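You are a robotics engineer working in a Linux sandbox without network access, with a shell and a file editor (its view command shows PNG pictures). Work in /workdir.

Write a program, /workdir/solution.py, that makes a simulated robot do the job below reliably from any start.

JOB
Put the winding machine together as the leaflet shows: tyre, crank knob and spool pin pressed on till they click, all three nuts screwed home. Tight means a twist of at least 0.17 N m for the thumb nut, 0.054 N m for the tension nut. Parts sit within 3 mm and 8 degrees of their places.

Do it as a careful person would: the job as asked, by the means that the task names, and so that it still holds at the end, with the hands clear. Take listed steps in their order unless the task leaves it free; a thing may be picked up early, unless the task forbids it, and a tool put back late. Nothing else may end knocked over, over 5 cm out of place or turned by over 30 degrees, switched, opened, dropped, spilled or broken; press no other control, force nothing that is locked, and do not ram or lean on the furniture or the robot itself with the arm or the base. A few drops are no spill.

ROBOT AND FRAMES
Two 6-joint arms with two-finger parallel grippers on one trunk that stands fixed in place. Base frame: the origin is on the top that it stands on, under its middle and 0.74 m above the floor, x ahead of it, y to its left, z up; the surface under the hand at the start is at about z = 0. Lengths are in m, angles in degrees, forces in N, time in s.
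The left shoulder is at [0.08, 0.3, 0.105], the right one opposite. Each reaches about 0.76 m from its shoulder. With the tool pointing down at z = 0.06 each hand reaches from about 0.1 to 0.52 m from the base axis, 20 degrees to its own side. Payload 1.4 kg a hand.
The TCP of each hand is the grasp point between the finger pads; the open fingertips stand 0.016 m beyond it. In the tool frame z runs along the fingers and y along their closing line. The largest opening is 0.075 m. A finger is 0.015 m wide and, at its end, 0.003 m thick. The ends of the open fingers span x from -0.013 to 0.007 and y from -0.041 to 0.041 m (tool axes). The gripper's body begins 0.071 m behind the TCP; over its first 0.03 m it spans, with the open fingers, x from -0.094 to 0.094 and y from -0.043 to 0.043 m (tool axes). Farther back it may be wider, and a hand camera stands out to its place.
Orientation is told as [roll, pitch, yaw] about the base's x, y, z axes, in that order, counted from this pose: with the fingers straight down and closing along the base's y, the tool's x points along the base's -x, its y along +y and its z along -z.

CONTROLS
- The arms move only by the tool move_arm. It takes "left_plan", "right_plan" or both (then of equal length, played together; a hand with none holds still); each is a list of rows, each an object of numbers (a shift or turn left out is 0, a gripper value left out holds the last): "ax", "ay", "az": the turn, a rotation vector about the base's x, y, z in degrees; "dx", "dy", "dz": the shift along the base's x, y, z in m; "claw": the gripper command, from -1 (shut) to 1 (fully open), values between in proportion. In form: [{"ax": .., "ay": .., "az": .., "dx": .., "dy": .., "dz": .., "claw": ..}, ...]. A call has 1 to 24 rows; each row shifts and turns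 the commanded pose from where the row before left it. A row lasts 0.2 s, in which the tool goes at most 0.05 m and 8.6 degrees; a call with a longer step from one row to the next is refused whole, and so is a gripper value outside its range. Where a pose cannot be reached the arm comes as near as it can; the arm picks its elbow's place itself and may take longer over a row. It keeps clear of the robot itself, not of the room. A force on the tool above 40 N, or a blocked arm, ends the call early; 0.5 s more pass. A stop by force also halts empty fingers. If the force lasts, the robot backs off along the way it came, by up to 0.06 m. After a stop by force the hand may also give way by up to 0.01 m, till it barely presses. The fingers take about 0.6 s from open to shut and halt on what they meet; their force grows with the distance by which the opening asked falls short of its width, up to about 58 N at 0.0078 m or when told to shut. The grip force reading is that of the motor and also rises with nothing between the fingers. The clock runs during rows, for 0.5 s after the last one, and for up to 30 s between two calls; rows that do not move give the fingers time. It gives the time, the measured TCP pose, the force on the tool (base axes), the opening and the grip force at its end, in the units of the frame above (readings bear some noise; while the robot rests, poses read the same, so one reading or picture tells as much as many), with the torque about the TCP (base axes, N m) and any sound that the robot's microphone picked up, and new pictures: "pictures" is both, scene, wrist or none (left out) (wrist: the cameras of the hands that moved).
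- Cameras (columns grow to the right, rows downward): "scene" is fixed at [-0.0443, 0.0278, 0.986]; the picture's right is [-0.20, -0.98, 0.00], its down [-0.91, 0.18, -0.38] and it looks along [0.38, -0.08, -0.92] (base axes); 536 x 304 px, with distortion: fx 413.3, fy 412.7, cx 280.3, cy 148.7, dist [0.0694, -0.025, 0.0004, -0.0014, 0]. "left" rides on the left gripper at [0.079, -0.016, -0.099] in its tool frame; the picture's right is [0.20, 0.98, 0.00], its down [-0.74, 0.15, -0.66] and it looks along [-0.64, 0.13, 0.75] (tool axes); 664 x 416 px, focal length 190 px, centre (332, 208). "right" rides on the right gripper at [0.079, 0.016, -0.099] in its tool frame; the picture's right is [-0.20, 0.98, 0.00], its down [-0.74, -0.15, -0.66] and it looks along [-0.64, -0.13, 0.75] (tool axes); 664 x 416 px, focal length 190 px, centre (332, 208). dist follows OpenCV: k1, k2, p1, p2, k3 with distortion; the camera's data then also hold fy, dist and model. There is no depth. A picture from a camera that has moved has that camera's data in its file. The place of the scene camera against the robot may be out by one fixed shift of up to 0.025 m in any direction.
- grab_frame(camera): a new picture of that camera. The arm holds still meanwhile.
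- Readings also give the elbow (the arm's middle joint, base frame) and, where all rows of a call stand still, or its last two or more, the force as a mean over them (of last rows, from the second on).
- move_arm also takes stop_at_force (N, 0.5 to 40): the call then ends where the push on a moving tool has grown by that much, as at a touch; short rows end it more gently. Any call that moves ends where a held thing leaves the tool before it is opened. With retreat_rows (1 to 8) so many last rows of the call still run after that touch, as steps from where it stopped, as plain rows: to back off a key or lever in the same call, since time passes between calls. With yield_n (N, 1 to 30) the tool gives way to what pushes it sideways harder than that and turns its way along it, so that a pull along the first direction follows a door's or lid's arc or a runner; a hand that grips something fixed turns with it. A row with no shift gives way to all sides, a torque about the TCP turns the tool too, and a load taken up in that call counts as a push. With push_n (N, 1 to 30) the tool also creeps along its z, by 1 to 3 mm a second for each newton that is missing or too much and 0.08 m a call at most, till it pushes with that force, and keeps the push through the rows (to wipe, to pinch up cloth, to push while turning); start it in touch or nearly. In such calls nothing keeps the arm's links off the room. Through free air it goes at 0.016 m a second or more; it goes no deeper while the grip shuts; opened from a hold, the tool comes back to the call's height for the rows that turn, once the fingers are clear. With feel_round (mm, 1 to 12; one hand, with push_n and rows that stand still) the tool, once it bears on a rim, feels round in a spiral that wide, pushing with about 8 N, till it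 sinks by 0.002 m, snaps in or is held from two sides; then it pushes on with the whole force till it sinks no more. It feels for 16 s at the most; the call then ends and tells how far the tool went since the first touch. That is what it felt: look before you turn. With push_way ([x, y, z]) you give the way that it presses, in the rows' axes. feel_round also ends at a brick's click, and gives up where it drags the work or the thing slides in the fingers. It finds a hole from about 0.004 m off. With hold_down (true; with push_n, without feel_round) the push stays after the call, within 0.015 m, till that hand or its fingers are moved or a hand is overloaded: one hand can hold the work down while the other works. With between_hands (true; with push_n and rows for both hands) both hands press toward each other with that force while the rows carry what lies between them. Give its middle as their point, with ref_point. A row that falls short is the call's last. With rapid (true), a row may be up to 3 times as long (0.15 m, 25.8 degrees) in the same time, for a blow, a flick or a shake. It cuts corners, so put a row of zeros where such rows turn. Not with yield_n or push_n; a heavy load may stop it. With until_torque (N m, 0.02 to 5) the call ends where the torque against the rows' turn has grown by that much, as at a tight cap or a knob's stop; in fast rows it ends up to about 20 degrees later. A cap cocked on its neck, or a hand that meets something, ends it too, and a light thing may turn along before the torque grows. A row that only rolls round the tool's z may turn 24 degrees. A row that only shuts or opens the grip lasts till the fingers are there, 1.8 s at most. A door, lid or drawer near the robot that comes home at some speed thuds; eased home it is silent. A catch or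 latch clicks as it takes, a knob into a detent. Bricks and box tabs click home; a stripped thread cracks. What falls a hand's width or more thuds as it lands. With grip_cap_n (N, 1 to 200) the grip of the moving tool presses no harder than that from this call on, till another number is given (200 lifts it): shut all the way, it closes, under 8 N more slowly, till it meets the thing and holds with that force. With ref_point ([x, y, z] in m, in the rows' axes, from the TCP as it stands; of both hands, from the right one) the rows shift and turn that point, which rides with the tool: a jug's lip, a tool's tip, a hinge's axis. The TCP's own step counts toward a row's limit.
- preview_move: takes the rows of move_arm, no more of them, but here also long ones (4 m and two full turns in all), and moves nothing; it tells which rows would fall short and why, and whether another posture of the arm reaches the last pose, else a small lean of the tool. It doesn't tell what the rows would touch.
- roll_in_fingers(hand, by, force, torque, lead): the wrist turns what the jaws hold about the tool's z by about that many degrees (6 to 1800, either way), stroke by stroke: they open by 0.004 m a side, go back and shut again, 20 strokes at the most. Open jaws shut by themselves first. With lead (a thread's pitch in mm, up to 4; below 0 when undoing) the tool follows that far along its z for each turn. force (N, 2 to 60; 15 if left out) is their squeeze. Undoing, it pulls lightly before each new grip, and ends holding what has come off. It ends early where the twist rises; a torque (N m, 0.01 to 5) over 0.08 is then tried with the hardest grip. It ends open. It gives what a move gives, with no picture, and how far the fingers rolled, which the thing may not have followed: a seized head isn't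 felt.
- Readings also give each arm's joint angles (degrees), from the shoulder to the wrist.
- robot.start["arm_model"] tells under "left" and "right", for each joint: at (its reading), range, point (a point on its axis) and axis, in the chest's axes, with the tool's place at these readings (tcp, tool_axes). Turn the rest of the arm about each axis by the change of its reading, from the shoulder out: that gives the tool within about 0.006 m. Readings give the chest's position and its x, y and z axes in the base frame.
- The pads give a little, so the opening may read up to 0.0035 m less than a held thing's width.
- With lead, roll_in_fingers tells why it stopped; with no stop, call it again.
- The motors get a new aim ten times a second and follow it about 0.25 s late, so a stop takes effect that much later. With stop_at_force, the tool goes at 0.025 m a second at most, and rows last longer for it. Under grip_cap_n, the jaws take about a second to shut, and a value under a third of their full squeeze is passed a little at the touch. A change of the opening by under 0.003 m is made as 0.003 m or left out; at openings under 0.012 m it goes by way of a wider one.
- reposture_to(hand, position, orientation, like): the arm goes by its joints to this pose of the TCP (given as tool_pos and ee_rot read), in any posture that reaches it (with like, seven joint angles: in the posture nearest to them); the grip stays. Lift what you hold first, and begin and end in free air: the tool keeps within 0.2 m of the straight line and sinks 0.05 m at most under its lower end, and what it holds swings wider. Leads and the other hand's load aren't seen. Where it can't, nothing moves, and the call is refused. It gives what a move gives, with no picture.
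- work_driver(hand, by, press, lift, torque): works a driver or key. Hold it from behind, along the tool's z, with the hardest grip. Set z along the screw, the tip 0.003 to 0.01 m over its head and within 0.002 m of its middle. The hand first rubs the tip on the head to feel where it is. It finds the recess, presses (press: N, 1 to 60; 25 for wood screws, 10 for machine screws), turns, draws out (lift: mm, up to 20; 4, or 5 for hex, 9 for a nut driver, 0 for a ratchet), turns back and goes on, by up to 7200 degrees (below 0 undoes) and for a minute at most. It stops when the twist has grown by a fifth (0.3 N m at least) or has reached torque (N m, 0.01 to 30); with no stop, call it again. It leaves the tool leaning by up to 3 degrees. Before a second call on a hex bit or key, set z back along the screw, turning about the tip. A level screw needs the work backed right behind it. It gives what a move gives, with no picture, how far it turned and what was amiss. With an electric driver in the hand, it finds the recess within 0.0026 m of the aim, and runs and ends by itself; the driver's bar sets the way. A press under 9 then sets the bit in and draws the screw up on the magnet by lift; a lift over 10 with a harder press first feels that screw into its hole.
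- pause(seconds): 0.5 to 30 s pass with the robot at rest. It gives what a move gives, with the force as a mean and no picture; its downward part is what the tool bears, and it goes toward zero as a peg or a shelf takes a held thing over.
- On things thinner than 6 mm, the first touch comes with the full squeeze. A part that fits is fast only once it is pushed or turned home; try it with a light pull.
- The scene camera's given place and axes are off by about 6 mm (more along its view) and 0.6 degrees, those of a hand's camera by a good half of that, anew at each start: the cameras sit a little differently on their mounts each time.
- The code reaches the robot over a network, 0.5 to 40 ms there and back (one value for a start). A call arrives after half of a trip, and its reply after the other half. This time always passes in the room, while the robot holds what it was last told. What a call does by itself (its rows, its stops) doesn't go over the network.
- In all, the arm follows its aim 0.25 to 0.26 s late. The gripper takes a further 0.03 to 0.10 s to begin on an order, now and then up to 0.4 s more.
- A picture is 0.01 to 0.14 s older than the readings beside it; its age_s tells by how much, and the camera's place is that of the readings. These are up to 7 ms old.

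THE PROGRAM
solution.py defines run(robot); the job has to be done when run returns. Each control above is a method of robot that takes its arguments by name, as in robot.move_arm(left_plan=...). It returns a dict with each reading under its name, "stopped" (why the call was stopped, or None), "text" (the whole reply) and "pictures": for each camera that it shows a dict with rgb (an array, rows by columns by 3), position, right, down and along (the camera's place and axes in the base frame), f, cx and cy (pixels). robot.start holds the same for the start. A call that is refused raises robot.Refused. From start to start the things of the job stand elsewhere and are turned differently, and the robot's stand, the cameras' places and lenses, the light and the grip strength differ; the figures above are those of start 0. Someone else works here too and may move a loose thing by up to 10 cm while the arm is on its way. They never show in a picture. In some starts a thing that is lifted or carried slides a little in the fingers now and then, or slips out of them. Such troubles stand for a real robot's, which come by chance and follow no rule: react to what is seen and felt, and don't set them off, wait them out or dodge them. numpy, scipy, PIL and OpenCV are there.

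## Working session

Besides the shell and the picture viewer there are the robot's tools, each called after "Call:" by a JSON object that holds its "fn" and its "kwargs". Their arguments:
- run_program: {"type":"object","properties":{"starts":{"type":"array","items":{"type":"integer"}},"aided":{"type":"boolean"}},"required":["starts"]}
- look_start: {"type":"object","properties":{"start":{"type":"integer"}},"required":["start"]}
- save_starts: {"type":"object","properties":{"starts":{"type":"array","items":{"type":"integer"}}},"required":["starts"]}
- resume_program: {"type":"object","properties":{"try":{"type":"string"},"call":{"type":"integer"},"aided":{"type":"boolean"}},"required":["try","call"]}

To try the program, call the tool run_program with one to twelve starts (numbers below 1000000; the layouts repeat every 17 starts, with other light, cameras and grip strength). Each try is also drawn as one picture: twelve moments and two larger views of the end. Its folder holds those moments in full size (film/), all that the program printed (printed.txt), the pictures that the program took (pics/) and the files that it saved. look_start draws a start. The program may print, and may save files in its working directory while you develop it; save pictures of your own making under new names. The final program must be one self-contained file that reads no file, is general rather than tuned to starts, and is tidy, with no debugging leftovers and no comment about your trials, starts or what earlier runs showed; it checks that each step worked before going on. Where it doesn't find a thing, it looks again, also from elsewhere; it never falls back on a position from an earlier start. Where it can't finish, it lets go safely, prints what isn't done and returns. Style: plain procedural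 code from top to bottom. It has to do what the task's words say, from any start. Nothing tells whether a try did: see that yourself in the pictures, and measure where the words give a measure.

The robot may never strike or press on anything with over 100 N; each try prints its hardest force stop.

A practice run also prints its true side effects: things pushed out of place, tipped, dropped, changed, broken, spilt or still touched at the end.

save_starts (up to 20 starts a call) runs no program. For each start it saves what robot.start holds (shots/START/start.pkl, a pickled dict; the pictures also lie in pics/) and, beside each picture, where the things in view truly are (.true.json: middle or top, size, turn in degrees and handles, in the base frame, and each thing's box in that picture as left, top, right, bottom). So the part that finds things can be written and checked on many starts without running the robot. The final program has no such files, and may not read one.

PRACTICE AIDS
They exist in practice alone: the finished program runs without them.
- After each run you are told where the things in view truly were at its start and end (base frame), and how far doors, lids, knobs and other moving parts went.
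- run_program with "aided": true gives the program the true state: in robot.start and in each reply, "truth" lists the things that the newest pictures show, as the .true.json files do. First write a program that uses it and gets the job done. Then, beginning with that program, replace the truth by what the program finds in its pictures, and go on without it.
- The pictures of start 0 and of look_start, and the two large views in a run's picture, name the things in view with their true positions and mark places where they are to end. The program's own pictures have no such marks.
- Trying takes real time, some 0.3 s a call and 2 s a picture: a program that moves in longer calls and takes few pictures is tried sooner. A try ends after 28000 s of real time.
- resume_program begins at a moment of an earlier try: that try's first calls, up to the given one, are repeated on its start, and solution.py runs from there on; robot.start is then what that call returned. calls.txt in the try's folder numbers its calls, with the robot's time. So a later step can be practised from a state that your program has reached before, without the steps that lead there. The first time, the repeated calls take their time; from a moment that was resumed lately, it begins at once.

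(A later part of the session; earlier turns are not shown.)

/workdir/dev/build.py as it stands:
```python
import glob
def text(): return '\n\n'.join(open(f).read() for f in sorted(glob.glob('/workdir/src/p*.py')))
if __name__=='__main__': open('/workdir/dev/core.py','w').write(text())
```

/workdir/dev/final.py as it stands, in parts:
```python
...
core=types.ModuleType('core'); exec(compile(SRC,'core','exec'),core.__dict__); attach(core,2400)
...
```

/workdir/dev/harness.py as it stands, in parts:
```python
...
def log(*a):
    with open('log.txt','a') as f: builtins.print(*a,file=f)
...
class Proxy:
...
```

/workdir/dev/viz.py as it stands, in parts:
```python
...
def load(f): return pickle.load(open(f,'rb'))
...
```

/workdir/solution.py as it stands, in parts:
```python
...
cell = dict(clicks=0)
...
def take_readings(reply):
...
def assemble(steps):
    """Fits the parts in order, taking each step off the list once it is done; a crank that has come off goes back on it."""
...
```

```bash
cd /workdir && cat src/p9_handle.py
```

```text
TIME_LIMIT = 1900
NUDGES = [(0, 0), (0, 0), (-1.3, 0), (1.3, 0), (0, 1.5), (0, -1.5), (-2.7, 0), (2.7, 0), (0, 3), (0, -3)]
WIGGLE = [dict(dx=x * MM, dy=y * MM) for x, y in ((2, 0), (-2, 2), (-2, -2), (2, -2), (2, 2), (-2, 2), (-2, -2), (2, -2), (0, 2))] + still(3)
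TWISTING_WIGGLE = [dict(row, az=angle) for row, angle in zip(WIGGLE, [3] * 3 + [-3] * 6 + [3] * 3)] + still(3)


def go(arm, T, **options):
    """Goes to a pose, on the way above all that stands on the table."""
    hang = 0
    for tool in (tool_now(arm), T):
        load = [(BODIES[thing['name']], tool @ thing['held']) for thing in [arm['load']] if thing]
        hang = max(hang, tool[2, 3] - outline_points([(HAND, tool)] + finger_frames(tool, 0.04) + load)[:, 2].min())
    return travel(arm, T, outline_points(solids())[:, 2].max() + 12 * MM + hang, **options)


def use(arm, bearing=20):
    """Takes the other arm out of this one's way."""
    other = other_arm(arm)
    if np.linalg.norm(tool_now(other)[:3, 3] - parking(other, bearing)[:3, 3]) > 0.02:
        go(other, parking(other, bearing))


def parking(arm, bearing=20):
    return pointing(polar(arm, bearing, 0.22, 0.16), bearing * arm['side'])


def facing(arm):
    """The yaw toward which the hand's camera looks."""
    return yaw_of(tool_now(arm) @ frame(R=DOWN))


def two_views(arm, place):
    """Shots of a place from two sides."""
    radius, bearing = radius_from(arm, place), bearing_from(arm, place)
    points = outline_points(solids())
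    spot = polar(arm, arm['side'] * bearing, np.interp(radius, (0.18, 0.4, 0.46, 0.7), (0.18, 0.4, 0.42, 0.66)), 0)
    spot[2] = max(55 * MM, points[np.linalg.norm((points - spot)[:, :2], axis=1) < 0.075, 2].max(initial=0) + 12 * MM) + TIP * MM
    first, lean = np.copysign(np.interp(radius, (0.15, 0.17, 0.46, 0.52), (70, 45, 45, 25)), -wrist_roll(arm)), np.interp(radius, (0.42, 0.58), (0, 40))
    views = [frame(spot, turn(Z, bearing) @ turn(Y, -lean) @ turn(Z, aside) @ DOWN) for aside in (first, -first)]
    go(arm, views[0], width=0.06)
    shots = [look(arm)]
    glide(arm, views[1:])
    return shots + [look(arm)]


def rivals(option, thing):
    """The other things that are thought to lie at an option's place."""
    return [other for other in placed(thing) if lies_over(other, option['place'])]


def groundedness(option):
    """From 1 for a part that rests on the floor down to 0.7 for one that seems to float over it or to be sunk in it."""
    gap = abs(over_floor(option['name'], option['pose'])) / MM
    return 1 if option['name'] in ON_STANDS else np.interp(gap, (2, 6), (1, 0.7))


def ranked(options, thing, shots):
    """The options, the best first: not where another thing shows better, and less so among the robot's fittings or where a grasp failed."""
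    kept = []
    for option in options:
        near = nearest_shots(shots, option['place'], 2)
        if not any(other['fitted'] or other['name'] == thing['name'] or examine(near, other['name'], other['pose'])[0] > option['merit']
                   for other in rivals(option, thing)):
            trust = np.prod([share for place, share in thing['doubts'] if np.linalg.norm(option['place'] - place) < 10 * MM])
            trust *= 0.8 if beyond_trays(option['place']) > 0.012 or on_foot_plate(option['place']) else 1
            kept.append(dict(option, merit=option['merit'] * trust))
    return sorted(kept, key=lambda option: -option['merit'] * groundedness(option))


def refresh(shots, thing):
    """Refits the tray and the loose things next to a thing."""
    place, soft = place_of(thing['name'], thing['pose']), softened(shots)
    for k, (body, T) in enumerate(cell['trays']):
        if by_rim((body, T), place):
            T = search([(shot, body, np.eye(4), shot['hand']) for shot in soft], [T], grid(8, 8, 0, 1))[0]
            views = [(shot, body, np.eye(4), shot['hand']) for shot in shots]
            cell['trays'][k] = body, settle(views, T, spread_of((1.5, 1.5, 0), (0, 0, 0.5)), (1.5, 1))[0]
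    for other in placed(thing):
        if not other['fitted'] and np.linalg.norm(place_of(other['name'], other['pose']) - place) < 0.06:
            T, merit = search([(shot, BODIES[other['name']], np.eye(4), shot['hand']) for shot in soft], [other['pose']], grid(8, 8, 0, 1))
            other['pose'] = T if merit > 0.15 else other['pose']


def close_look(arm, thing, rough, least):
    """Looks for a thing round a rough pose and notes where it lies. Gives the shots, or None if it isn't there."""
    name = thing['name']
    place = place_of(name, rough)
    shots = two_views(arm, place)
    views = [(shot, BODIES[name], np.eye(4), shot['hand']) for shot in softened(shots)]
    merit, T = examine(shots, name, search(views, [rough], grid(12, 12, 2, 2))[0])
    options = [dict(name=name, merit=merit, pose=T, place=place_of(name, T))]
    if merit * groundedness(options[0]) < 0.6 or tilt_of(T) > 1:
        options += sightings_of(shots, tiles_round(shots, place, (0, 0)), name, FALLEN_TILTS if thing['fell'] else USUAL_TILTS.get(name), 2)
    options = ranked(options, thing, shots)
    print('LOOK', name, [(round(float(o['merit']), 2), (o['place'] * 1e3).round(1), round(tilt_of(o['pose']))) for o in options[:2]], check(name))  #D
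    options = [option for option in options if option['merit'] >= least]
    if not options:
        return None
    for other in rivals(options[0], thing):
        other['pose'] = None
    thing['pose'] = options[0]['pose']
    refresh(shots, thing)
    return shots


def seek(arm, thing, shots, tilts):
    """The likeliest poses of a thing on an arm's side of the table, each at another place."""
    name, roughs = thing['name'], []
    options = ranked(sightings_of(shots, tiles_round(shots, np.r_[0.28, 0.22 * arm['side'], 0], (240, 300)), name, tilts, 8), thing, shots)
    print('SEEK', name, tilts, [(round(float(o['merit']), 2), (o['place'] * 1e3).round()) for o in options[:4]], check(name))  #D
    for option in options:
        fresh = all(np.linalg.norm(option['place'] - place_of(name, rough)) > 25 * MM for rough in roughs)
        roughs += [option['pose']] * int(fresh and option['merit'] > max(0.15, 0.6 * options[0]['merit']))
    return roughs[:3]


def other_arm(arm):
    return next(other for other in cell['arms'].values() if other is not arm)


def locate(thing, helper):
    """Finds a thing where it was last seen, else on its side of the table, else on the other.

    Gives the arm that is to take it (its own, unless that is too far off or needs a helper) and that arm's shots; or None."""
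    own, other = thing['arm'], other_arm(thing['arm'])
    usual = FALLEN_TILTS if thing['fell'] else USUAL_TILTS.get(thing['name'])
    for viewer, tilts, least in ((None, None, 0.22), (own, usual, 0.27), (other, usual, 0.3), (own, FALLEN_TILTS, 0.2)):
        roughs = [] if thing['pose'] is None else [thing['pose']]
        if cell['time'] > TIME_LIMIT:
            break
        if viewer is not None:
            thing.update(pose=None, fell=tilts == FALLEN_TILTS)
            use(viewer)
            roughs = seek(viewer, thing, survey(viewer), tilts)
        for rough in roughs:
            near, far = (radius_from(arm, place_of(thing['name'], rough)) for arm in (own, other))
            for arm in [other] if near > max(0.5, far) else [other, own] if helper and near < 0.14 and far < 0.66 else [own]:
                use(arm, 60 if arm is other and near < 0.14 else 20)
                shots = close_look(arm, thing, rough, least)
                if shots:
                    return arm, shots
    return None


def watch_load(arm, shot, shift):
    """Refits how the load sits in the fingers, given how far (mm) it may have shifted; False if it is gone."""
    thing, axes = arm['load'], shot['tool'][:3, :3]
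    T, turned = shot['tool'] @ thing['held'], np.kron(np.eye(2), axes)
    views = [(shot, BODIES[thing['name']], np.eye(4), shot['hand'])]
    shifts = np.vstack([grid(4, shift[1], 0, 0.5), grid(0, shift[1], 6, 0.5)] if shift[2] > shift[0] else [grid(4, shift[1], 0, 0.5)]) @ axes.T
    guess, merit = search(views, [T], shifts)
    if merit < 0.45:
        pads = carry(shot['tool'], 10 * MM * Z)
        tipped, better = search(views, [nudged(T, np.r_[0, 0, 0, np.radians(angle) * axes[:, 1]], pads) for angle in range(-40, 41, 4)], shifts)
        if better > max(1.25 * merit, 0.4 * (abs(thing['held'][2, 2]) > 0.98)):
            T, guess, merit = tipped, tipped, better
    spread = turned @ spread_of(shift, (0.7, 2, 2 if thing['name'] in KEYED else 0.01)) @ turned.T
    T, _, found = settle(views, T, spread, (1.5, 1, 1, 1), guess)
    if found > 0.33:
        thing['held'] = inv(shot['tool']) @ T
    print('  HELD merit %.2f found %.2f' % (merit, found), (inv(shot['tool']) @ T)[:3, 3] * 1e3, 'axis', np.degrees((inv(shot['tool']) @ T)[:2, 2]))  #D
    return holding(arm)


def holding(arm):
    """Whether the fingers still hold their load; if not, it is to be looked for below them."""
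    thing = arm['load']
    if thing and abs(arm['width'] - thing['width']) > 2.5 * MM + 0.1 * thing['width']:
        print('LOST', thing['name'], arm['width'], check(thing['name']))  #D
        thing.update(pose=frame(tool_now(arm)[:3, 3] * [1, 1, 0]), fell=True)
        arm['load'] = None
    return arm['load'] is not None


def pick(arm, thing, way, shots):
    """Takes a thing in the planned way and lifts it; False if that fails."""
    name, (width, _, _, squeeze) = thing['name'], GRIPS[way['grip']]
    body, grip, hover = BODIES[name], inv(way['pose']) @ way['tool'], way['hover']
    go(arm, raised(way['tool'], hover), width=max(way['opening'] + 10 * MM, 0.045))
    shots = shots + [look(arm)]
    views = [(shot, body, np.eye(4), shot['hand']) for shot in shots]
    loose = 0.01 if tilt_of(way['pose']) < 1 else 3
    pose = settle(views, way['pose'], spread_of(1.5, (loose, loose, 3 if name in KEYED else loose)), (2, 1.5, 1), wobble=spread_of(0.4, 0.15))[0]
    pose = max([pose, search(views[-1:], [pose], grid(5, 5, 0, 0.7))[0]], key=lambda T: likeness(shots[-1:], name, T) * (1.2 if T is pose else 1))
    pose = settle(views[-1:], pose, spread_of((1.5, 1.5, 0.2), 0.01), (1.5, 1))[0]
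    merit = likeness(shots[-1:], name, pose)
    print('PICK', name, 'merit %.2f' % merit, (pose - way['pose'])[:3, 3] * 1e3, {k: round(float(v) * (1e3 if k in ('rise', 'opening') else 1), 1) for k, v in way.items() if k not in ('tool', 'pose', 'grip', 'point')}, 'yaw', round(yaw_of(way['tool'] @ frame(R=DOWN))))  #D
    if merit < 0.12:
        thing['doubts'].append((place_of(name, pose), 0.75))
        return False
    tool = pose @ grip
    glide(arm, [raised(tool, hover - 6)], width=way['opening'])
    glide(arm, [raised(tool, 4)], 0.012)
    arrive(arm, tool, tries=3)
    miss = twist_between(tool, tool_now(arm))[:3] / MM
    print('  miss', miss)  #D
    if np.linalg.norm(miss) < 4:
        set_jaws(arm, 0, grip_cap_n=squeeze)
    if abs(arm['width'] - width * MM) > 2 * MM + 0.06 * width * MM:
        thing['doubts'].append((place_of(name, pose), 0.75 if np.linalg.norm(miss) < 4 else 0.88))
        set_jaws(arm, way['opening'])
        ease_off(arm)
        go_up(arm, 25)
        return False
    held = inv(tool_now(arm)) @ pose
    held[1:3, 3] -= carry(held, way['point'])[1], GRIP_CREEP * MM
    if name in ON_STANDS and outline_points([(body, pose)])[:, 2].min() > 9.5 * MM:
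        cell['stands'].append((body, raised(pose, -6 * (name == 'bar'))))
    thing.update(pose=None, held=held, width=arm['width'], doubts=[], shunned=[])
    arm['load'] = thing
    go_up(arm, 22)
    return holding(arm) and watch_load(arm, look(arm), (2, 2.5, 0.5))


def let_go(arm, gap):
    """Takes the push off the load and opens the fingers by a gap (mm)."""
    thing = arm['load']
    thing['pose'], arm['load'] = tool_now(arm) @ thing['held'], None
    ease_off(arm)
    set_jaws(arm, arm['width'] + gap * MM)


def set_down(arm):
    """Sets the load down on a free spot."""
    thing = arm['load']
    thing['rests'] += 1
    tool = plan_rest(arm, thing)
    print('REST', None if tool is None else ((tool @ thing['held'])[:3, 3] * 1e3, tilt_of(tool @ thing['held']), tool[2, :3]))  #D
    thing['fell'] = tool is None
    if thing['fell']:
        spot = free_spots(arm, thing['arm'])[0]
        tool = pointing(spot + 45 * MM * Z, bearing_from(arm, spot))
    go(arm, raised(tool, 20))
    if holding(arm):
        glide(arm, [raised(tool, 5)], 0.012)
        push(arm, 3, still(18 if thing['fell'] else 7))
        let_go(arm, 14)
        go_up(arm, 35)


def sweep_clear(arm, thing):
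    """Sweeps a low part away from what it lies against, with the shut fingertips; False if it can't be swept."""
    name, place = thing['name'], place_of(thing['name'], thing['pose'])
    points, others = outline_points([(BODIES[name], thing['pose'])])[::4], clutter(place, thing)
    others = others[np.linalg.norm(others - place, axis=1) < 0.08]
    way = max((turn(Z, yaw)[:, 0] for yaw in range(0, 360, 15)), key=lambda way: sum(
        np.linalg.norm((points + step * MM * way)[:, None] - others, axis=2).min(initial=0.02) for step in (4, 12, 25)))
    behind = place + way * ((points - place) @ way).min()
    tool = pointing(np.r_[behind[:2], points[:, 2].max() + (TIP + 6) * MM], bearing_from(arm, behind))
    low = tilt_of(thing['pose']) > 60 or np.ptp(points[:, 2]) < 15 * MM
    if name in ON_STANDS or not low or not reachable(arm, tool, 15):
        return False
    print('SWEEP', name, place * 1e3, way)  #D
    go(arm, raised(tool, 12), width=0, grip_cap_n=10)
    arrive(arm, tool)
    push(arm, 3, still(7))
    push(arm, 3, [dict(dx=2.5 * MM * way[0], dy=2.5 * MM * way[1])] * 10)
    ease_off(arm)
    go_up(arm, 30)
    thing.update(pose=shift_of(20 * MM * way) @ thing['pose'], shunned=[])
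    return True


def fetch(thing, seat):
    """Gets a thing upright into a hand, freeing it, standing it up or turning it first if need be. Gives the arm, or None."""
    swept = False
    for _ in range(12):
        arm, shots = locate(thing, len(thing['shunned']) % 3 == 2) or (None, None)
        if arm is None:
            return None
        way = plan_grasp(arm, thing, seat)
        cramped = way is None or way['room'] < (1 if thing['shunned'] else 0)
        swept = cramped and not swept and sweep_clear(arm, thing)
        if swept:
            continue
        if way is None or not pick(arm, thing, way, shots):
            print('NOT PICKED', thing['name'], way is None)  #D
            thing['shunned'].append(way['tool'] if way else np.eye(4))
        elif way['direct'] and abs(thing['held'][0, 2]) < 0.12 and arm is thing['arm']:
            return arm
        else:
            set_down(arm)
    return None


def base_in(shot, screens=()):
    """The base's pose as a shot shows it; None if it isn't about where it was."""
    base, screens = cell['places'][-1], shot['hand'] + list(screens) + fitted_bodies()
    views, green = [(shot, BASE, np.eye(4), screens)], [(green_only(shot), DECK_TOP, np.eye(4), screens)]
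    spread = spread_of((4, 4, 3), (0.7, 0.7, 1.5))
    guesses = [base, search([(softened([shot])[0], BASE, np.eye(4), screens)], [base], grid(6, 6, 6, 1.5))[0],
               settle(green, base, spread, (10, 6, 4, 3, 2))[0]]
    pose, _, found = max((settle(views, base, spread, (2, 1.5, 1, 1), guess) for guess in guesses), key=lambda fit: fit[2])
    if found < 0.45:
        spread = spread_of((10, 10, 3), (0.7, 0.7, 5))
        rough = settle(green, base, spread, (20, 14, 10, 6, 3, 2))[0]
        pose, _, found = max((pose, None, found), settle(views, base, spread, guess=rough), key=lambda fit: fit[2])
    print('  base found %.2f' % found, twist_between(base, pose) * [1e3, 1e3, 1e3, 57, 57, 57])  #D
    if found < 0.33:
        return None
    if np.linalg.norm(twist_between(base, pose) * [1, 1, 0, 0, 0, 0.1]) > 3 * MM:
        move_base(pose)
    return pose


def seat_on(base, thing):
    """A thing's seat, level, with the base at a pose."""
    return frame((base @ thing['seat'])[:3, 3], turn(Z, yaw_of(base @ thing['seat'])))


def follow_crank(shot, base, knob):
    """Moves the knob's seat to where a shot shows the crank's pin."""
    crank = part('crank')
    T = base @ inv(cell['places'][-1]) @ crank['pose']
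    views = [(shot, BODIES['crank'], np.eye(4), shot['hand'] + [(BODIES['knob'], shot['tool'] @ knob['held'])])]
    T, merit = search(views, [T @ frame(R=turn(Z, yaw)) for yaw in range(-30, 31, 2)], grid(0.6, 0.6, 1.2))
    T, _, found = settle(views, T, spread_of((0.4, 0.4, 0.6), (1, 1, 2)), (1.5, 1, 1))
    print('  crank merit %.2f found %.2f yaw %.1f' % (merit, found, yaw_of(inv(base) @ T)), carry(inv(base) @ T, np.r_[CRANK_THROW, 0, 19] * MM) * 1e3, check('crank', True))  #D
    if found > 0.25:
        crank['pose'] = cell['places'][-1] @ inv(base) @ T
        knob['seat'][:2, 3] = carry(inv(base) @ T, np.r_[CRANK_THROW, 0, 19] * MM)[:2]


def height_over(arm, seat):
    """How far (mm) the load's foot is above a seat."""
    return ((tool_now(arm) @ arm['load']['held'])[2, 3] - seat[2, 3]) / MM


def press_pin(arm, seat):
    """Feels for the stub with the spool pin and presses that home; harder only if it is on its way down."""
    clicks, before = cell['clicks'], height_over(arm, seat)
    push(arm, 22, still(12), feel_round=4)
    print('  PRESS', before, height_over(arm, seat), cell['clicks'] - clicks)  #D
    if holding(arm) and cell['clicks'] == clicks and before - height_over(arm, seat) > 3.5:
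        push(arm, 30, still(12))
        print('  PRESS 30', height_over(arm, seat), cell['clicks'] - clicks)  #D


def crank_arm(knob, seat):
    """The way from the crank's square to the knob's seat."""
    return seat[:3, :3] @ (knob['seat'][:3, 3] - np.r_[POSTS['wheel'], 0] * MM) * [1, 1, 0]


def level_crank(arm, knob, seat):
    """Sets a tipped crank level by a press on its tail, with the knob while that is held and else with the shut fingertips."""
    tail = shift_of(-crank_arm(knob, seat) * (1 + 6 / CRANK_THROW)) @ seat
    if arm['load']:
        tool = tool_for(tail, knob['held'], facing(arm))
        glide(arm, [raised(tool, 15)], 0.02)
    else:
        tool = pointing(tail[:3, 3] + TIP * MM * Z, facing(arm))
        go(arm, raised(tool, 40), width=0, grip_cap_n=10)
        glide(arm, [raised(tool, 15)], 0.012)
    arrive(arm, raised(tool, 12), 1.5 * MM, 2)
    push(arm, 8, still(14))
    print('  LEVEL', twist_between(tool, tool_now(arm))[:3] * 1e3)  #D
    ease_off(arm)
    go_up(arm, 16)


def press_knob(arm, seat):
    """Presses the knob home, leaning with the crank as that tips on its square, and sets both upright again."""
    out, clicks = crank_arm(arm['load'], seat), cell['clicks']
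    pivot, hinge = seat[:3, 3] - out + 9 * MM * (unit(out) - Z), cross(Z, unit(out))
    level = leant = raised(tool_now(arm), -height_over(arm, seat))
    for lean, force in ((19, 22), (19, 30), (22, 30), (0, None)):
        if force is None or holding(arm) and cell['clicks'] == clicks and (leant is level or (leant - tool_now(arm))[2, 3] < 4 * MM):
            leant = nudged(level, np.r_[0, 0, 0, np.radians(lean) * hinge], pivot)
            ease_off(arm)
            glide(arm, [leant], 0.005)
            arrive(arm, leant, 1.5 * MM, 2)
            if force:
                push(arm, force, still(12), turn(hinge, lean) @ -Z)
            print('  PRESS', lean, force, cell['clicks'] - clicks, twist_between(leant, tool_now(arm)) * [1e3, 1e3, 1e3, 57, 57, 57])  #D


def work_down(arm, seat, entry, low):
    """Pushes the load down from over its post's top (mm over the seat) to below a height, wiggling or pressing it where it sticks."""
    name, clicks = arm['load']['name'], cell['clicks']
    push(arm, 5, still((entry - low) / 2.2 + 8))
    if not holding(arm):
        return False
    height = height_over(arm, seat)
    print('  first push to %.1f' % height)  #D
    if name == 'knob' and -7 < height < 4.2:
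        press_knob(arm, seat)
    elif name == 'spool pin' and height > 0:
        press_pin(arm, seat)
    if name in PRESS_FITS:
        return cell['clicks'] > clicks
    if name == 'crank' and low < height < entry + 2:
        push(arm, 6, TWISTING_WIGGLE)
    elif 5.5 < height < entry if name in TWISTS else low < height < entry - 3.5:
        push(arm, 6, WIGGLE)
    lowest, off = (1.5, 5 * MM) if name in TWISTS else (-7, 8 * MM)
    return holding(arm) and lowest < height_over(arm, seat) < low and np.linalg.norm((tool_now(arm) @ arm['load']['held'] - seat)[:2, 3]) < off


def lower_on(arm, entry, low):
    """Brings the load over its seat, and down its post from one height over that seat (mm) to below another.

    Gives the seat as last seen, or None."""
    thing, yaw, gaps = arm['load'], None, 0
    name = thing['name']

    def aim():
        return seat @ inv(thing['held']) if name in KEYED else tool_for(seat, thing['held'], yaw)

    for attempt, nudge in enumerate(NUDGES):
        if yaw is None:
            seat = cell['places'][-1] @ thing['seat']
            yaw = 0 if name in KEYED else plan_yaw(arm, thing, seat, entry + 3)
            if yaw is None:
                return None
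            go(arm, raised(aim(), entry + 11))
        if not holding(arm) or cell['time'] > TIME_LIMIT:
            return None
        arrive(arm, raised(aim(), entry + 4), 2.5 * MM, 2)
        if height_over(arm, seat) > entry + 7:
            go_up(arm, 8)
        shot = look(arm)
        if not watch_load(arm, shot, (1.5, 2, 0.7) if attempt else (0.7, 1, 1.5)) or abs(thing['held'][0, 2]) > 0.15:
            return None
        base = base_in(shot, [(BODIES[name], shot['tool'] @ thing['held'])])
        if base is None:
            yaw = None
            if not find_base(arm):
                return None
            continue
        if name == 'knob':
            follow_crank(shot, base, thing)
        seat = seat_on(base, thing)
        goal = aim() @ frame(np.r_[nudge, 0] * MM)
        arrive(arm, raised(goal, entry + 3), 0.8 * MM, 5)
        print('TRY', name, nudge, 'start', twist_between(raised(goal, entry + 3), tool_now(arm)) * [1e3, 1e3, 1e3, 57, 57, 57])  #D
        down = work_down(arm, seat, entry, low)
        if not holding(arm):
            return None
        print('  pushed to %.1f (want < %.1f of %.1f)' % (height_over(arm, seat), low, entry), twist_between(goal, tool_now(arm)) * [1e3, 1e3, 1e3, 57, 57, 57])  #D
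        if down:
            return seat
        height = height_over(arm, seat)
        if abs(height - entry) < 4 and name not in KEYED + PRESS_FITS:
            # The load stands on its post, which tells how far along the camera's line of sight it really is.
            sight = thing['held'][:3, 3] - camera_on_tool(arm)[:3, 3]
            thing['held'][:3, 3] += 0.7 * sight / sight[2] * (height - entry + 0.3) * MM
        ease_off(arm)
        go_up(arm, entry + 7 - height)
        gaps = gaps + 1 if height < -7 else 0
        if name == 'knob' and gaps == 2:
            part('crank').update(fitted=False, fell=True)
            return None
        if name == 'knob' and (height > 6.5 or height > -7 and attempt % 2):
            level_crank(arm, thing, seat)
    return None


def height_seen(arm, thing, seat):
    """Looks how far (mm) above its seat a thing sits (None if it isn't there) and notes its pose. Gives that and the seat as now seen."""
    body, thing['pose'] = BODIES[thing['name']], cell['places'][-1] @ thing['seat']
    for attempt in range(3):
        if attempt:
            go(arm, pointing(thing['pose'][:3, 3] * [1, 1, 0] + 0.115 * Z, bearing_from(arm, thing['pose'][:3, 3]) + 100 * attempt - 150), width=0.06)
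        shot = look(arm)
        base = base_in(shot, [(body, cell['places'][-1] @ thing['seat'])])
        if base is not None:
            seat = seat_on(base, thing)
            poses = [base @ thing['seat'] @ frame(R=turn(Z, yaw)) for yaw in (range(-16, 17, 2) if thing['name'] == 'crank' else [0])]
            T, merit = search([(shot, body, np.eye(4), shot['hand'] + fitted_bodies())], poses, grid(0.8, 0.8, 9, 0.4) + 6 * MM * Z)
            print('SEEN', thing['name'], 'merit %.2f' % merit, (T - seat)[:3, 3] * 1e3, check(thing['name'], True))  #D
            if merit > 0.2:
                thing['pose'] = cell['places'][-1] @ inv(base) @ T
                return (T - seat)[2, 3] / MM, seat
    return None, seat
```

```bash
cd /workdir; ls dev; cat dev/final.py; grep -n "def sightings_of" -A22 src/*.py | head -50; grep -n "def over_floor" -A8 src/*.py; grep -c LEVEL runs/02[89]*/printed.txt runs/030*/printed.txt
```

```text
__pycache__
build.py
core.py
data.py
exp.py
final.py
fitshape.py
geo.py
harness.py
kin.py
lib.py
meas.py
mont.py
partmodels.py
plate0.py
shapes.py
tmp_sv.py
viz.py
import sys,re; sys.path.insert(0,'/workdir/dev')
from build import text
HEAD='''"""Puts the winding machine together.

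The hand cameras do all the seeing: models of the parts, the base and the trays are fitted to the edges in their pictures.
Pictures of the base first tell how each arm differs from its readings. The base is then slid to where both arms reach it,
and the parts go on in the leaflet's order. Each is found, stood up if it lies, brought over its post with both in one
picture, lowered by feel, pressed or screwed home, and looked at before the next one is fetched.

Poses are 4 x 4 matrices in the base frame. Lengths are in metres unless they are said to be in millimetres or multiplied by MM.
"""
import os
os.environ['OPENBLAS_NUM_THREADS'] = os.environ['OMP_NUM_THREADS'] = '1'

'''
body=text()
if sys.argv[1:]==['debug']:
    body=HEAD+'import traceback\n'+body
    out="import sys,types\nSRC=%r\n"%body+open('/workdir/dev/harness.py').read()+'''
core=types.ModuleType('core'); exec(compile(SRC,'core','exec'),core.__dict__); attach(core,2400)
core.TIME_LIMIT=1900
oi=core.install
def install(thing,*a):
    save(core,'before%03d'%H['calls']); return oi(thing,*a)
core.install=install
def run(robot):
    robot=Proxy(robot)
    try: core.run(robot); log('END',core.clock())
    except Exception: log(traceback.format_exc())
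    save(core)
'''
    open('/workdir/tmp/debug_core.py','w').write(body)
else:
    out=HEAD+''.join(l for l in body.splitlines(True) if not l.rstrip().endswith('#D'))
open('/workdir/solution.py','w').write(out)
src/p7_find.py:216:def sightings_of(shots, tiles, name, tilts, most):
src/p7_find.py-217-    """The places on the tiles where a part may lie, level or at these tilts; the likeliest first."""
src/p7_find.py-218-    options = []
src/p7_find.py-219-    for rough in scan(tiles, name, (0,))[:most] + (scan(tiles, name, tilts)[:most] if tilts else []):
src/p7_find.py-220-        merit, T = examine(nearest_shots(shots, place_of(name, rough), 3), name, rough)
src/p7_find.py-221-        options.append(dict(name=name, pose=T, merit=merit, place=place_of(name, T)))
src/p7_find.py-222-    return sorted(options, key=lambda option: -option['merit'])
src/p7_find.py-223-
src/p7_find.py-224-
src/p7_find.py-225-def lies_over(thing, place):
src/p7_find.py-226-    """Whether a thing takes up the ground at a place."""
src/p7_find.py-227-    name, T = thing['name'], thing['pose']
src/p7_find.py-228-    to_edges = np.linalg.norm((carry(T, BODIES[name]['edges'][:, :3]) - place)[:, :2], axis=1).min()
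src/p7_find.py-229-    return np.linalg.norm((place_of(name, T) - place)[:2]) < 11.5 * MM or to_edges < 4.5 * MM and not thing.get('fitted')
src/p7_find.py-230-
src/p7_find.py-231-
src/p7_find.py-232-def identify(shots, tiles, names):
src/p7_find.py-233-    """Tells which of the named parts lie where on the tiles: a list of things, each with its name and pose."""
src/p7_find.py-234-    options = [option for name in dict.fromkeys(names)
src/p7_find.py-235-               for option in sightings_of(shots, tiles, name, USUAL_TILTS.get(name), 2 if name in ('bar', 'wheel') else 5)
src/p7_find.py-236-               if floor_at(option['place'][None])[0] < DECK * MM]
src/p7_find.py-237-    spots = []
src/p7_find.py-238-    for option in sorted(options, key=lambda option: -option['merit']):
src/p7_find.py:125:def over_floor(name, T):
src/p7_find.py-126-    """How far a part's lowest point is above the floor."""
src/p7_find.py-127-    points = carry(T, BODIES[name]['edges'][:, :3])
src/p7_find.py-128-    return (points[:, 2] - floor_at(points)).min()
src/p7_find.py-129-
src/p7_find.py-130-
src/p7_find.py-131-def softened(shots):
src/p7_find.py-132-    return [dict(shot, edges=cv2.GaussianBlur(shot['edges'], (0, 0), 0.9)) for shot in shots]
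src/p7_find.py-133-
runs/028_start35/printed.txt:0
runs/028_start36/printed.txt:0
runs/028_start37/printed.txt:0
runs/028_start38/printed.txt:0
runs/028_start39/printed.txt:0
runs/028_start40/printed.txt:0
runs/028_start41/printed.txt:0
runs/028_start42/printed.txt:0
runs/028_start44/printed.txt:0
runs/028_start46/printed.txt:0
runs/028_start47/printed.txt:0
runs/028_start48/printed.txt:0
runs/029_start0/printed.txt:0
runs/029_start6/printed.txt:0
runs/029_start9/printed.txt:0
runs/030_start51/printed.txt:0
runs/030_start52/printed.txt:0
runs/030_start53/printed.txt:0
runs/030_start54/printed.txt:0
runs/030_start55/printed.txt:0
runs/030_start59/printed.txt:0
runs/030_start60/printed.txt:0
runs/030_start62/printed.txt:0
runs/030_start63/printed.txt:0
runs/030_start66/printed.txt:0
runs/030_start67/printed.txt:0
```

```bash
cd /workdir && for f in runs/030_start{51,52,59}*/printed.txt; do echo $f; awk '/===== knob/,/===== spool pin/' $f | grep -v 'base found' | cut -c1-170 | tail -22; done; grep -n "SEEN knob" runs/029*/printed.txt runs/030*/printed.txt | cut -c1-200
```

```text
runs/030_start51/printed.txt
runs/030_start52/printed.txt
runs/030_start59/printed.txt
```

```bash
cd /workdir && ls runs/030_start59 | head -20; ls runs/030_start59/* | head -40; cat dev/harness.py; wc -l runs/030_start59/calls.txt; ls tmp | grep -i 'res\|exp' | head
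```

```text
before118.pkl
before145.pkl
before176.pkl
before201.pkl
before225.pkl
before249.pkl
before286.pkl
before351.pkl
before438.pkl
before465.pkl
before492.pkl
before562.pkl
before589.pkl
before738.pkl
before825.pkl
before850.pkl
calls.txt
cell.pkl
film
film.png
runs/030_start59/before118.pkl
runs/030_start59/before145.pkl
runs/030_start59/before176.pkl
runs/030_start59/before201.pkl
runs/030_start59/before225.pkl
runs/030_start59/before249.pkl
runs/030_start59/before286.pkl
runs/030_start59/before351.pkl
runs/030_start59/before438.pkl
runs/030_start59/before465.pkl
runs/030_start59/before492.pkl
runs/030_start59/before562.pkl
runs/030_start59/before589.pkl
runs/030_start59/before738.pkl
runs/030_start59/before825.pkl
runs/030_start59/before850.pkl
runs/030_start59/calls.txt
runs/030_start59/cell.pkl
runs/030_start59/film.png
runs/030_start59/log.txt
runs/030_start59/printed.txt
runs/030_start59/solution.py

runs/030_start59/film:
00_0s.png
01_35s.png
02_71s.png
03_149s.png
04_207s.png
05_293s.png
06_406s.png
07_562s.png
08_775s.png
09_908s.png
10_1062s.png
11_1238s.png

runs/030_start59/pics:
000_left.json
000_left.png
import os; os.environ['OMP_NUM_THREADS']=os.environ['OPENBLAS_NUM_THREADS']='1'
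import builtins,pickle,time,numpy as np,cv2,traceback,sys
cv2.setNumThreads(1)
np.set_printoptions(precision=1,suppress=True,linewidth=200)
H=dict(n=0,calls=0,truth={},time=0)
def log(*a):
    with open('log.txt','a') as f: builtins.print(*a,file=f)
def note_truth(r):
    T={}
    for t in r.get('truth') or []: T.setdefault(t['name'],[]).append(t)
    for k,v in T.items():
        old=[o for o in H['truth'].get(k,[]) if len(v)==1 and k in('spacer','thumb nut','tension disc') and np.linalg.norm(np.subtract(o['centre'],v[0]['centre']))>0.012]
        H['truth'][k]=v+old[:1]
    if T: H['last']=T
class Proxy:
    def __init__(s,robot): s.r=robot; s.Refused=robot.Refused; s.start=robot.start; note_truth(s.start)
    def __getattr__(s,name):
        f=getattr(s.r,name)
        def call(**kw):
            r=f(**kw)
            if name=='preview_move': return r
            H['calls']+=1; note_truth(r)
            if name=='grab_frame': return r
            if 'time' not in r: log('  #%d'%H['calls'],name,r['text'][:300]); return r
            H['time']=r['time']
            hs=[h for h in('left','right') if h+'_plan' in kw or kw.get('hand')==h] or ['left','right']
            opt={k:v for k,v in kw.items() if not k.endswith('_plan') and k!='hand'}
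            ex=[l for l in r['text'].split('\n') if l and not l.startswith(('time','left_','right_','chest','left joints','right joints','pictures','truth','truly'))]
            for h in hs:
                rows=kw.get(h+'_plan',[]); d=np.array([[w.get(k,0) for k in('dx','dy','dz')] for w in rows]).reshape(-1,3).sum(0)*1e3
                cl=[(w['claw']+1)*37.5 for w in rows if 'claw' in w]
                log('  #%d t%.1f %s %s n%d d%s%s %s-> p%s F%s T%s w%.1f g%.0f'%(H['calls'],r['time'],h[0],name if name!='move_arm' else '',len(rows),d,' c%.0f'%cl[-1] if cl else '',opt or '',np.array(r[h+'_tool_pos'])*1e3,np.array(r[h+'_force']).round().astype(int),r[h+'_ft_torque'],r[h+'_width']*1e3,r[h+'_gripper_force']),r['stopped'] or '',' | '.join(ex)[:500])
            return r
        return call
def hook(core):
    "save every shot's picture and pose"
    core.print=log; orig=core.shot_from
    def shot_from(arm,picture):
        sh=orig(arm,picture); sh['n']=H['n']; os.makedirs('sh',exist_ok=True)
        cv2.imwrite('sh/%03d.png'%H['n'],picture['rgb'][...,::-1])
        pickle.dump(dict(hand=arm['hand'],q=sh['q'],tool=sh['tool'],pose=sh['pose'],width=arm['width'],truth=H.get('last'),base=list(core.cell.get('places',[])),call=H['calls'],time=H['time']),open('sh/%03d.pkl'%H['n'],'wb'))
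        log('  shot %d %s'%(H['n'],arm['hand'][0])); H['n']+=1
        return sh
    core.shot_from=shot_from
def load_shot(core,d,n):
    m=pickle.load(open('%s/sh/%03d.pkl'%(d,n),'rb')); rgb=cv2.imread('%s/sh/%03d.png'%(d,n))[...,::-1].copy()
    return dict(core.develop(dict(rgb=rgb,f=190.5,cx=332,cy=208)),**{**m,'hand':core.finger_frames(m['tool'],m['width'])+[(core.PALM,m['tool'])]},side=m['hand'],n=n)
def which(start):
    for s in range(17):
        d=pickle.load(open('/workdir/shots/%d/start.pkl'%s,'rb'))
        if np.allclose(d['left_tool_pos']+d['right_tool_pos'],list(start['left_tool_pos'])+list(start['right_tool_pos']),atol=4e-4): return s
def preload(core,robot,s):
    "offline calibration of a start; gives truth->own frame"
    arms,places,Tb=pickle.load(open('/workdir/tmp/cal%d.pkl'%s,'rb'))
    core.cell.update(robot=robot,arms=arms,places=places); core.take_readings(robot.start)
    for a in arms.values(): a['sightings']=a['sightings'][::2]
    H['M']=places[0]@core.inv(Tb); H['core']=core
def true(name,k=0):
    t=H['truth'][name][k]; return H['core'].carry(H['M'],np.array(t['centre']))
def rel(name):
    "truth of things in the base's frame"
    c=H['core']; b=H['truth']['winding machine base'][0]; Tb=c.frame(np.r_[b['centre'][:2],0],c.turn(c.Z,b['yaw']))
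    return [(c.carry(c.inv(Tb),np.array(t['centre']))*1e3,'yaw',(t['yaw']-b['yaw']+180)%360-180,'tilt',t['tilt'],t['foot_top_z']) for t in H['last'].get(name,[])]
def preload2(core,robot,s):
    "start-up calibration saved by runs 013-015"
    import glob
    arms,places,truth=pickle.load(open(sorted(glob.glob('/workdir/runs/01[345]_start%d'%s))[-1]+'/cell.pkl','rb'))
    core.cell.update(robot=robot,arms=arms,places=places); core.take_readings(robot.start)
    for a in arms.values(): a['aim']=a['reading']
    b=truth['winding machine base'][0]; H['truth']={**truth,**H['truth']}
    H['M']=places[0]@core.inv(core.frame(np.r_[b['centre'][:2],0],core.turn(core.Z,b['yaw']))); H['core']=core
def watchdog(seconds):
    import signal,threading
    def die():
        log('WATCHDOG'); 
        for f in sys._current_frames().values(): log(''.join(traceback.format_stack(f)[-6:]))
        os._exit(3)
    t=threading.Timer(seconds,die); t.daemon=True; t.start()
TN={'spindle':'winder spindle','tyre':'rubber tyre','wheel':'drive wheel','bar':'bearing bar','disc':'tension disc','crank':'crank arm','knob':'crank knob','bobbin':'steel bobbin','spool':'winder spool'}
def check(name,onbase=False):
    c=H.get('core'); L=(H.get('last') or {}).get(TN.get(name,name),[]); b=H['truth'].get('winding machine base')
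    if not L or not b or c is None or not c.cell['places']: return 'true?'
    Tb=c.frame(np.r_[b[0]['centre'][:2],0],c.turn(c.Z,b[0]['yaw']))
    if onbase: return 'true '+' '.join('%s y%d t%d z%s'%((c.carry(c.inv(Tb),np.array(t['centre']))*1e3)[:2].round(),(t['yaw']-b[0]['yaw']+180)%360-180,t['tilt'],[round(z*1e3) for z in t['foot_top_z']]) for t in L)
    if 'M' not in H: H['M']=c.cell['places'][-1]@c.inv(Tb)
    return 'true '+' '.join('%s t%d'%((c.carry(H['M'],np.array(t['centre']))*1e3).round(),t['tilt']) for t in L)
def attach(core,seconds):
    watchdog(seconds); hook(core); core.check=check; H['core']=core; core.over_tighten=lambda *a: None; t0=time.time()
    import resource
    core.clock=lambda: 'sim %.0f real %.0f cpu %.0f rss %.0f'%(H['time'],time.time()-t0,time.process_time(),resource.getrusage(0).ru_maxrss/1e3)
def prestock(core,robot,s):
    "calibration and survey results saved earlier"
    preload2(core,robot,s); c=core; res=pickle.load(open('/workdir/tmp/scan%d.pkl'%s,'rb')); c.cell.update(trays=[res[h][0] for h in res],stands=[],things=[])
    for h,(tr,th) in res.items():
        A=c.cell['arms'][h]; A['load']=None; names=list(c.PARTS[h])
        for t in th: c.cell['things'].append(c.new_thing(t['name'],A,t['pose'])); names.remove(t['name'])
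        c.cell['things']+=[c.new_thing(n,A,None) for n in names]
def save(core,name='cell'):
    pickle.dump({k:v for k,v in core.cell.items() if k not in('robot','reply','options')},open(name+'.pkl','wb'))
949 runs/030_start59/calls.txt
```

```bash
cd /workdir && grep -c LEVEL runs/02[89]*/log.txt runs/030*/log.txt | grep -v ':0'; grep -h "SEEN knob" runs/029*/log.txt runs/030*/log.txt | cut -c1-150; sed -n 586,592p runs/030_start59/calls.txt | cut -c1-160; grep -n "===== knob" -B2 -A2 runs/030_start59/log.txt | cut -c1-160
sed -i 's/np.interp(gap, (2, 6), (1, 0.7))/np.interp(gap, (2, 6), (1, 0.75))/; s/down to 0.7 for one/down to 0.75 for one/' src/p9_handle.py
python dev/final.py debug && cat >> solution.py <<'EOF'
def run(robot):
    robot=Proxy(robot)
    core.cell.update(pickle.load(open('/workdir/runs/030_start59/before589.pkl','rb')),robot=robot)
    core.take_readings(robot.start)
    steps=[s for s in core.STEPS if s[0]=='knob']
    try: core.assemble(steps); log('END',steps,core.clock())
    except Exception: log(traceback.format_exc())
EOF
```

```text
runs/029_start6/log.txt:1
runs/030_start54/log.txt:1
runs/030_start59/log.txt:3
runs/030_start62/log.txt:2
runs/030_start67/log.txt:1
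SEEN knob merit 0.39 [-0.8  0.4 -2.8] true?
SEEN knob merit 0.44 [-0.4  0.4 -2.8] true?
SEEN knob merit 0.45 [0.4 0.  2. ] true?
SEEN knob merit 0.55 [-0.8 -0.8  1.2] true?
SEEN knob merit 0.43 [-0.8 -0.8 -0.4] true?
SEEN knob merit 0.32 [-0.8 -0.8 -2.8] true?
SEEN knob merit 0.37 [-0.8 -0.8 -2.8] true?
SEEN knob merit 0.44 [-0.4  0.8  2.8] true?
SEEN knob merit 0.44 [-0.8  0.8  1.6] true?
SEEN knob merit 0.50 [ 0.8  0.8 -1.2] true?
SEEN knob merit 0.36 [ 0.4  0.8 10.8] true?
SEEN knob merit 0.00 [-0.8 -0.8 -2.8] true?
SEEN knob merit 0.48 [0.8 0.8 1.2] true?
586 829.0 s move_arm
587 829.9 s move_arm
588 830.8 s move_arm
589 830.8 s grab_frame
590 833.6 s move_arm
591 836.6 s move_arm
592 836.6 s grab_frame
874-  base found 0.78 [ 0.5  0.2 -1.1  0.1 -0.4  0.1]
875-SEEN crank merit 0.65 [ 0.4 -0.4  0.8] true?
876:===== knob sim 866 real 1460 cpu 55 rss 246
877-  #590 t870.0 r  n19 d[  70.1 -368.3   71.8] -> p[ 262.9 -382.1  164.9] F[ 1  0 -1] T[-0.05, -0.02, 0.02] w26.0 g0  
878-  #591 t872.1 l  n8 d[ -80.9 -209.3  -86.7] c60 -> p[205.6 166.   78.9] F[0 1 2] T[0.0, 0.05, 0.02] w60.4 g0  
```

Call:
{"fn": "resume_program", "kwargs": {"try": "030_start59", "call": 589, "aided": false}}

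```text
start 59: the program ran to its end; ended at 1110 s after 245 calls; force stops 0; side effects: none; picture: runs/031_start59/film.png
truly, at the start (base frame, m): winding machine base middle [0.291, 0.011, 0.027], turned -124.0 degrees; winder spindle middle [0.277, 0.334, 0.029], turned -25.0 degrees; drive wheel middle [0.322, -0.196, 0.029], turned -87.0 degrees; spacer middle [0.252, -0.325, 0.016], turned -175.0 degrees; spacer middle [0.219, -0.253, 0.016], turned -96.0 degrees; bearing bar middle [0.405, -0.247, 0.017], turned -87.0 degrees; crank arm middle [0.242, -0.197, 0.016], turned -87.0 degrees; steel bobbin middle [0.26, 0.273, 0.012], turned 96.0 degrees; tension disc middle [0.347, 0.312, 0.016], turned -90.0 degrees; tension disc middle [0.347, 0.25, 0.016], turned -90.0 degrees; winder spool middle [0.433, 0.249, 0.028], turned -134.0 degrees; rubber tyre middle [0.245, 0.212, 0.011], turned -176.0 degrees; thumb nut middle [0.256, -0.274, 0.013], turned -87.0 degrees; thumb nut middle [0.352, -0.314, 0.013], turned -169.0 degrees; crank knob middle [0.173, 0.21, 0.008], turned -160.0 degrees; tension nut middle [0.377, 0.196, 0.013], turned 171.0 degrees
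truly, at the end (base frame, m): winding machine base middle [0.204, 0.023, 0.027], turned -76.0 degrees; winder spindle middle [0.176, 0.042, 0.037], turned -101.0 degrees; drive wheel middle [0.188, -0.008, 0.037], turned -71.0 degrees; bearing bar middle [0.183, 0.013, 0.038], turned -76.0 degrees; crank arm middle [0.194, -0.024, 0.061], turned -73.0 degrees; tension disc middle [0.23, 0.076, 0.031], turned -144.0 degrees; tension disc middle [0.23, 0.075, 0.025], turned -100.0 degrees; winder spool middle [0.433, 0.248, 0.028], turned -134.0 degrees; thumb nut middle [0.202, -0.062, 0.049], turned -71.0 degrees; thumb nut middle [0.165, 0.087, 0.049], turned -116.0 degrees; crank knob middle [0.199, -0.043, 0.066], turned -146.0 degrees; tension nut middle [0.23, 0.076, 0.042], turned 133.0 degrees; spool pin middle [0.379, 0.256, 0.013], turned 166.0 degrees; wheel tray middle [0.32, -0.251, 0.007], turned -87.0 degrees; spindle tray middle [0.347, 0.248, 0.009], turned -90.0 degrees; winder leaflet middle [0.621, -0.008, 0.133], turned -87.0 degrees
```

```bash
cd /workdir; python dev/final.py; grep -v '^  #\|shot\|base found' runs/031_start59/log.txt | cut -c1-190 | tail -60
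```

```text
LOOK knob [(0.62, array([289.2, 206.4,  14.4]), 89), (0.61, array([289.1, 206.4,  14.4]), 89)] true?
PICK knob merit 0.36 [-0.1  0.6  0.4] {'cost': 2.1, 'direct': 0.0, 'lean': -45.0, 'opening': 30.6, 'merit': 4.5, 'room': 4.5, 'aside': 0.0, 'less': 0.0, 'hover': 25.8, 'rise': 0.0, 'elbow': 
  miss [ 0.3 -0.3 -0. ]
  HELD merit 0.41 found 0.64 [-15.4  -0.9  21.8] axis [41.2  0.1]
REST (array([288.6, 212.2,   5.6]), np.float64(1.9090959104164224e-06), array([ 0.7,  0. , -0.7]))
LOOK knob [(0.41, array([291.1, 211.8,  20.9]), 0), (0.47, array([288.8, 211. ,  25.2]), 1)] true?
PICK knob merit 0.41 [-1.  -0.5  1.2] {'cost': 0.0, 'direct': 1.0, 'lean': 0.0, 'opening': 30.6, 'merit': 4.5, 'room': 4.5, 'aside': 0.0, 'less': 0.0, 'hover': 23.9, 'rise': 1.4, 'elbow': 90
  miss [-0.1  0.7 -0.7]
  HELD merit 0.55 found 0.67 [ 2.1 -1.6 27.1] axis [-0.3  0.2]
  HELD merit 0.52 found 0.68 [ 2.1 -1.7 27. ] axis [-0.1  0.2]
  crank merit 0.30 found 0.43 yaw 7.8 [ 54.7 -18.7  68.2] true?
TRY knob (0, 0) start [ 0.4  0.9 -1.8  0.5  0.  -0.1]
  first push to -15.0
  pushed to -15.0 (want < 4.0 of 10.0) [  0.3   1.  -15.    0.2  -0.1  -0.1]
  HELD merit 0.50 found 0.66 [ 2.2 -1.6 26.9] axis [-0.2  0.1]
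  crank merit 0.31 found 0.39 yaw 14.8 [ 53.7 -14.5  67. ] true?
TRY knob (0, 0) start [ 0.   0.  -0.5 -0.   0.1  0.2]
  first push to -14.3
  pushed to -14.3 (want < 4.0 of 10.0) [  0.5  -1.1 -14.3  -0.4  -0.1   0.2]
REST (array([308.6,  98.6,  -0.4]), np.float64(0.0), array([-0.,  0., -1.]))
===== crank sim 928 real 1049 cpu 6 rss 153
SQUARE 27 0.6829668529726691 0.11162851584676856 true?
LOOK crank [(0.04, array([205.6,   4.2,  22.1]), 176), (0.04, array([204.8,  10.5,  21.5]), 0)] true?
SEEK crank (25, 50, 75, 90, 105, 140, 180) [(0.8, array([ 241., -190.,   17.])), (0.4, array([ 237., -193.,   13.])), (0.36, array([  56., -372.,    9.])), (0.32, array([  58., -383.,   10.]
LOOK crank [(0.64, array([ 242.1, -188.5,   16.1]), 0)] true?
PICK crank merit 0.62 [ 1.  -0.9 -0.1] {'cost': 0.2, 'direct': 1.0, 'lean': 0.0, 'opening': 33.2, 'merit': 4.5, 'room': 4.5, 'aside': 0.0, 'less': 0.0, 'hover': 27.5, 'rise': 0.7, 'elbow': 8
  miss [-0.1 -0.7 -0.6]
  HELD merit 0.51 found 0.66 [ 0.1  0.7 16.3] axis [-0.3  0.2]
  HELD merit 0.53 found 0.64 [-0.2  0.6 16.6] axis [-0.3  0.1]
TRY crank (0, 0) start [-0.4  0.  -0.3  0.  -0.  -0.1]
  first push to 12.6
  pushed to 12.6 (want < 3.0 of 10.4) [-0.2 -0.1 12.6  0.  -0.4 -0.1]
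  HELD merit 0.57 found 0.66 [-0.3  0.5 16.8] axis [-0.1  0.4]
TRY crank (0, 0) start [ 0.  -0.1  0.5  0.1  0.1  0.1]
  first push to 13.0
  pushed to 13.0 (want < 3.0 of 10.4) [ 0.1  0.1 13.   0.3 -0.   0.1]
  HELD merit 0.53 found 0.62 [-0.4  0.5 16.9] axis [-0.2  0.3]
TRY crank (-1.3, 0) start [-0.1 -0.3 -0.6 -0.   0.1  0.5]
  first push to 11.4
  pushed to 1.2 (want < 3.0 of 10.4) [ 0.2  0.   1.2  0.5 -0.2 -0.2]
SEEN crank merit 0.65 [-0.4  0.4  0.8] true?
===== knob sim 1034 real 1197 cpu 38 rss 239
LOOK knob [(0.46, array([309.9,  99.1,  15.9]), 0), (0.43, array([309.7,  99. ,  15.5]), 0)] true?
PICK knob merit 0.43 [-0.5  0.1  0.6] {'cost': 0.0, 'direct': 1.0, 'lean': 0.0, 'opening': 30.6, 'merit': 4.5, 'room': 4.5, 'aside': 0.0, 'less': 0.0, 'hover': 24.0, 'rise': 2.4, 'elbow': 13
  miss [ 0.1 -0.5 -0.7]
  HELD merit 0.45 found 0.59 [ 0.9 -2.1 27.6] axis [0.9 0.5]
  HELD merit 0.45 found 0.65 [ 1.2 -2.4 27.3] axis [1.  0.9]
  crank merit 0.48 found 0.62 yaw 2.0 [ 53.4 -21.1  67.9] true?
TRY knob (0, 0) start [-0.1  1.3 -1.4  0.3  0.1  0.1]
  first push to 1.0
  PRESS 19 22 1 [  1.2  -2.6  -1.3 -12.7  -5.3  -0.4]
  PRESS 0 None 1 [ 1.7 -3.5 -1.2 -1.2 -0.1  0. ]
  pushed to -1.2 (want < 4.0 of 10.0) [ 2.1 -2.  -1.2 -1.2 -0.3  0.1]
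  LEVEL [-1.3  3.9  5.3]
SEEN knob merit 0.40 [0.  0.8 4.8] true?
  LEVEL [-1.5  3.5  6.6]
SEEN knob merit 0.41 [0.8 0.4 2.4] true?
  LEVEL [-1.9  4.5  6.6]
SEEN knob merit 0.42 [0.  0.4 2.4] true?
END [] sim 1110 real 1330 cpu 40 rss 239
```

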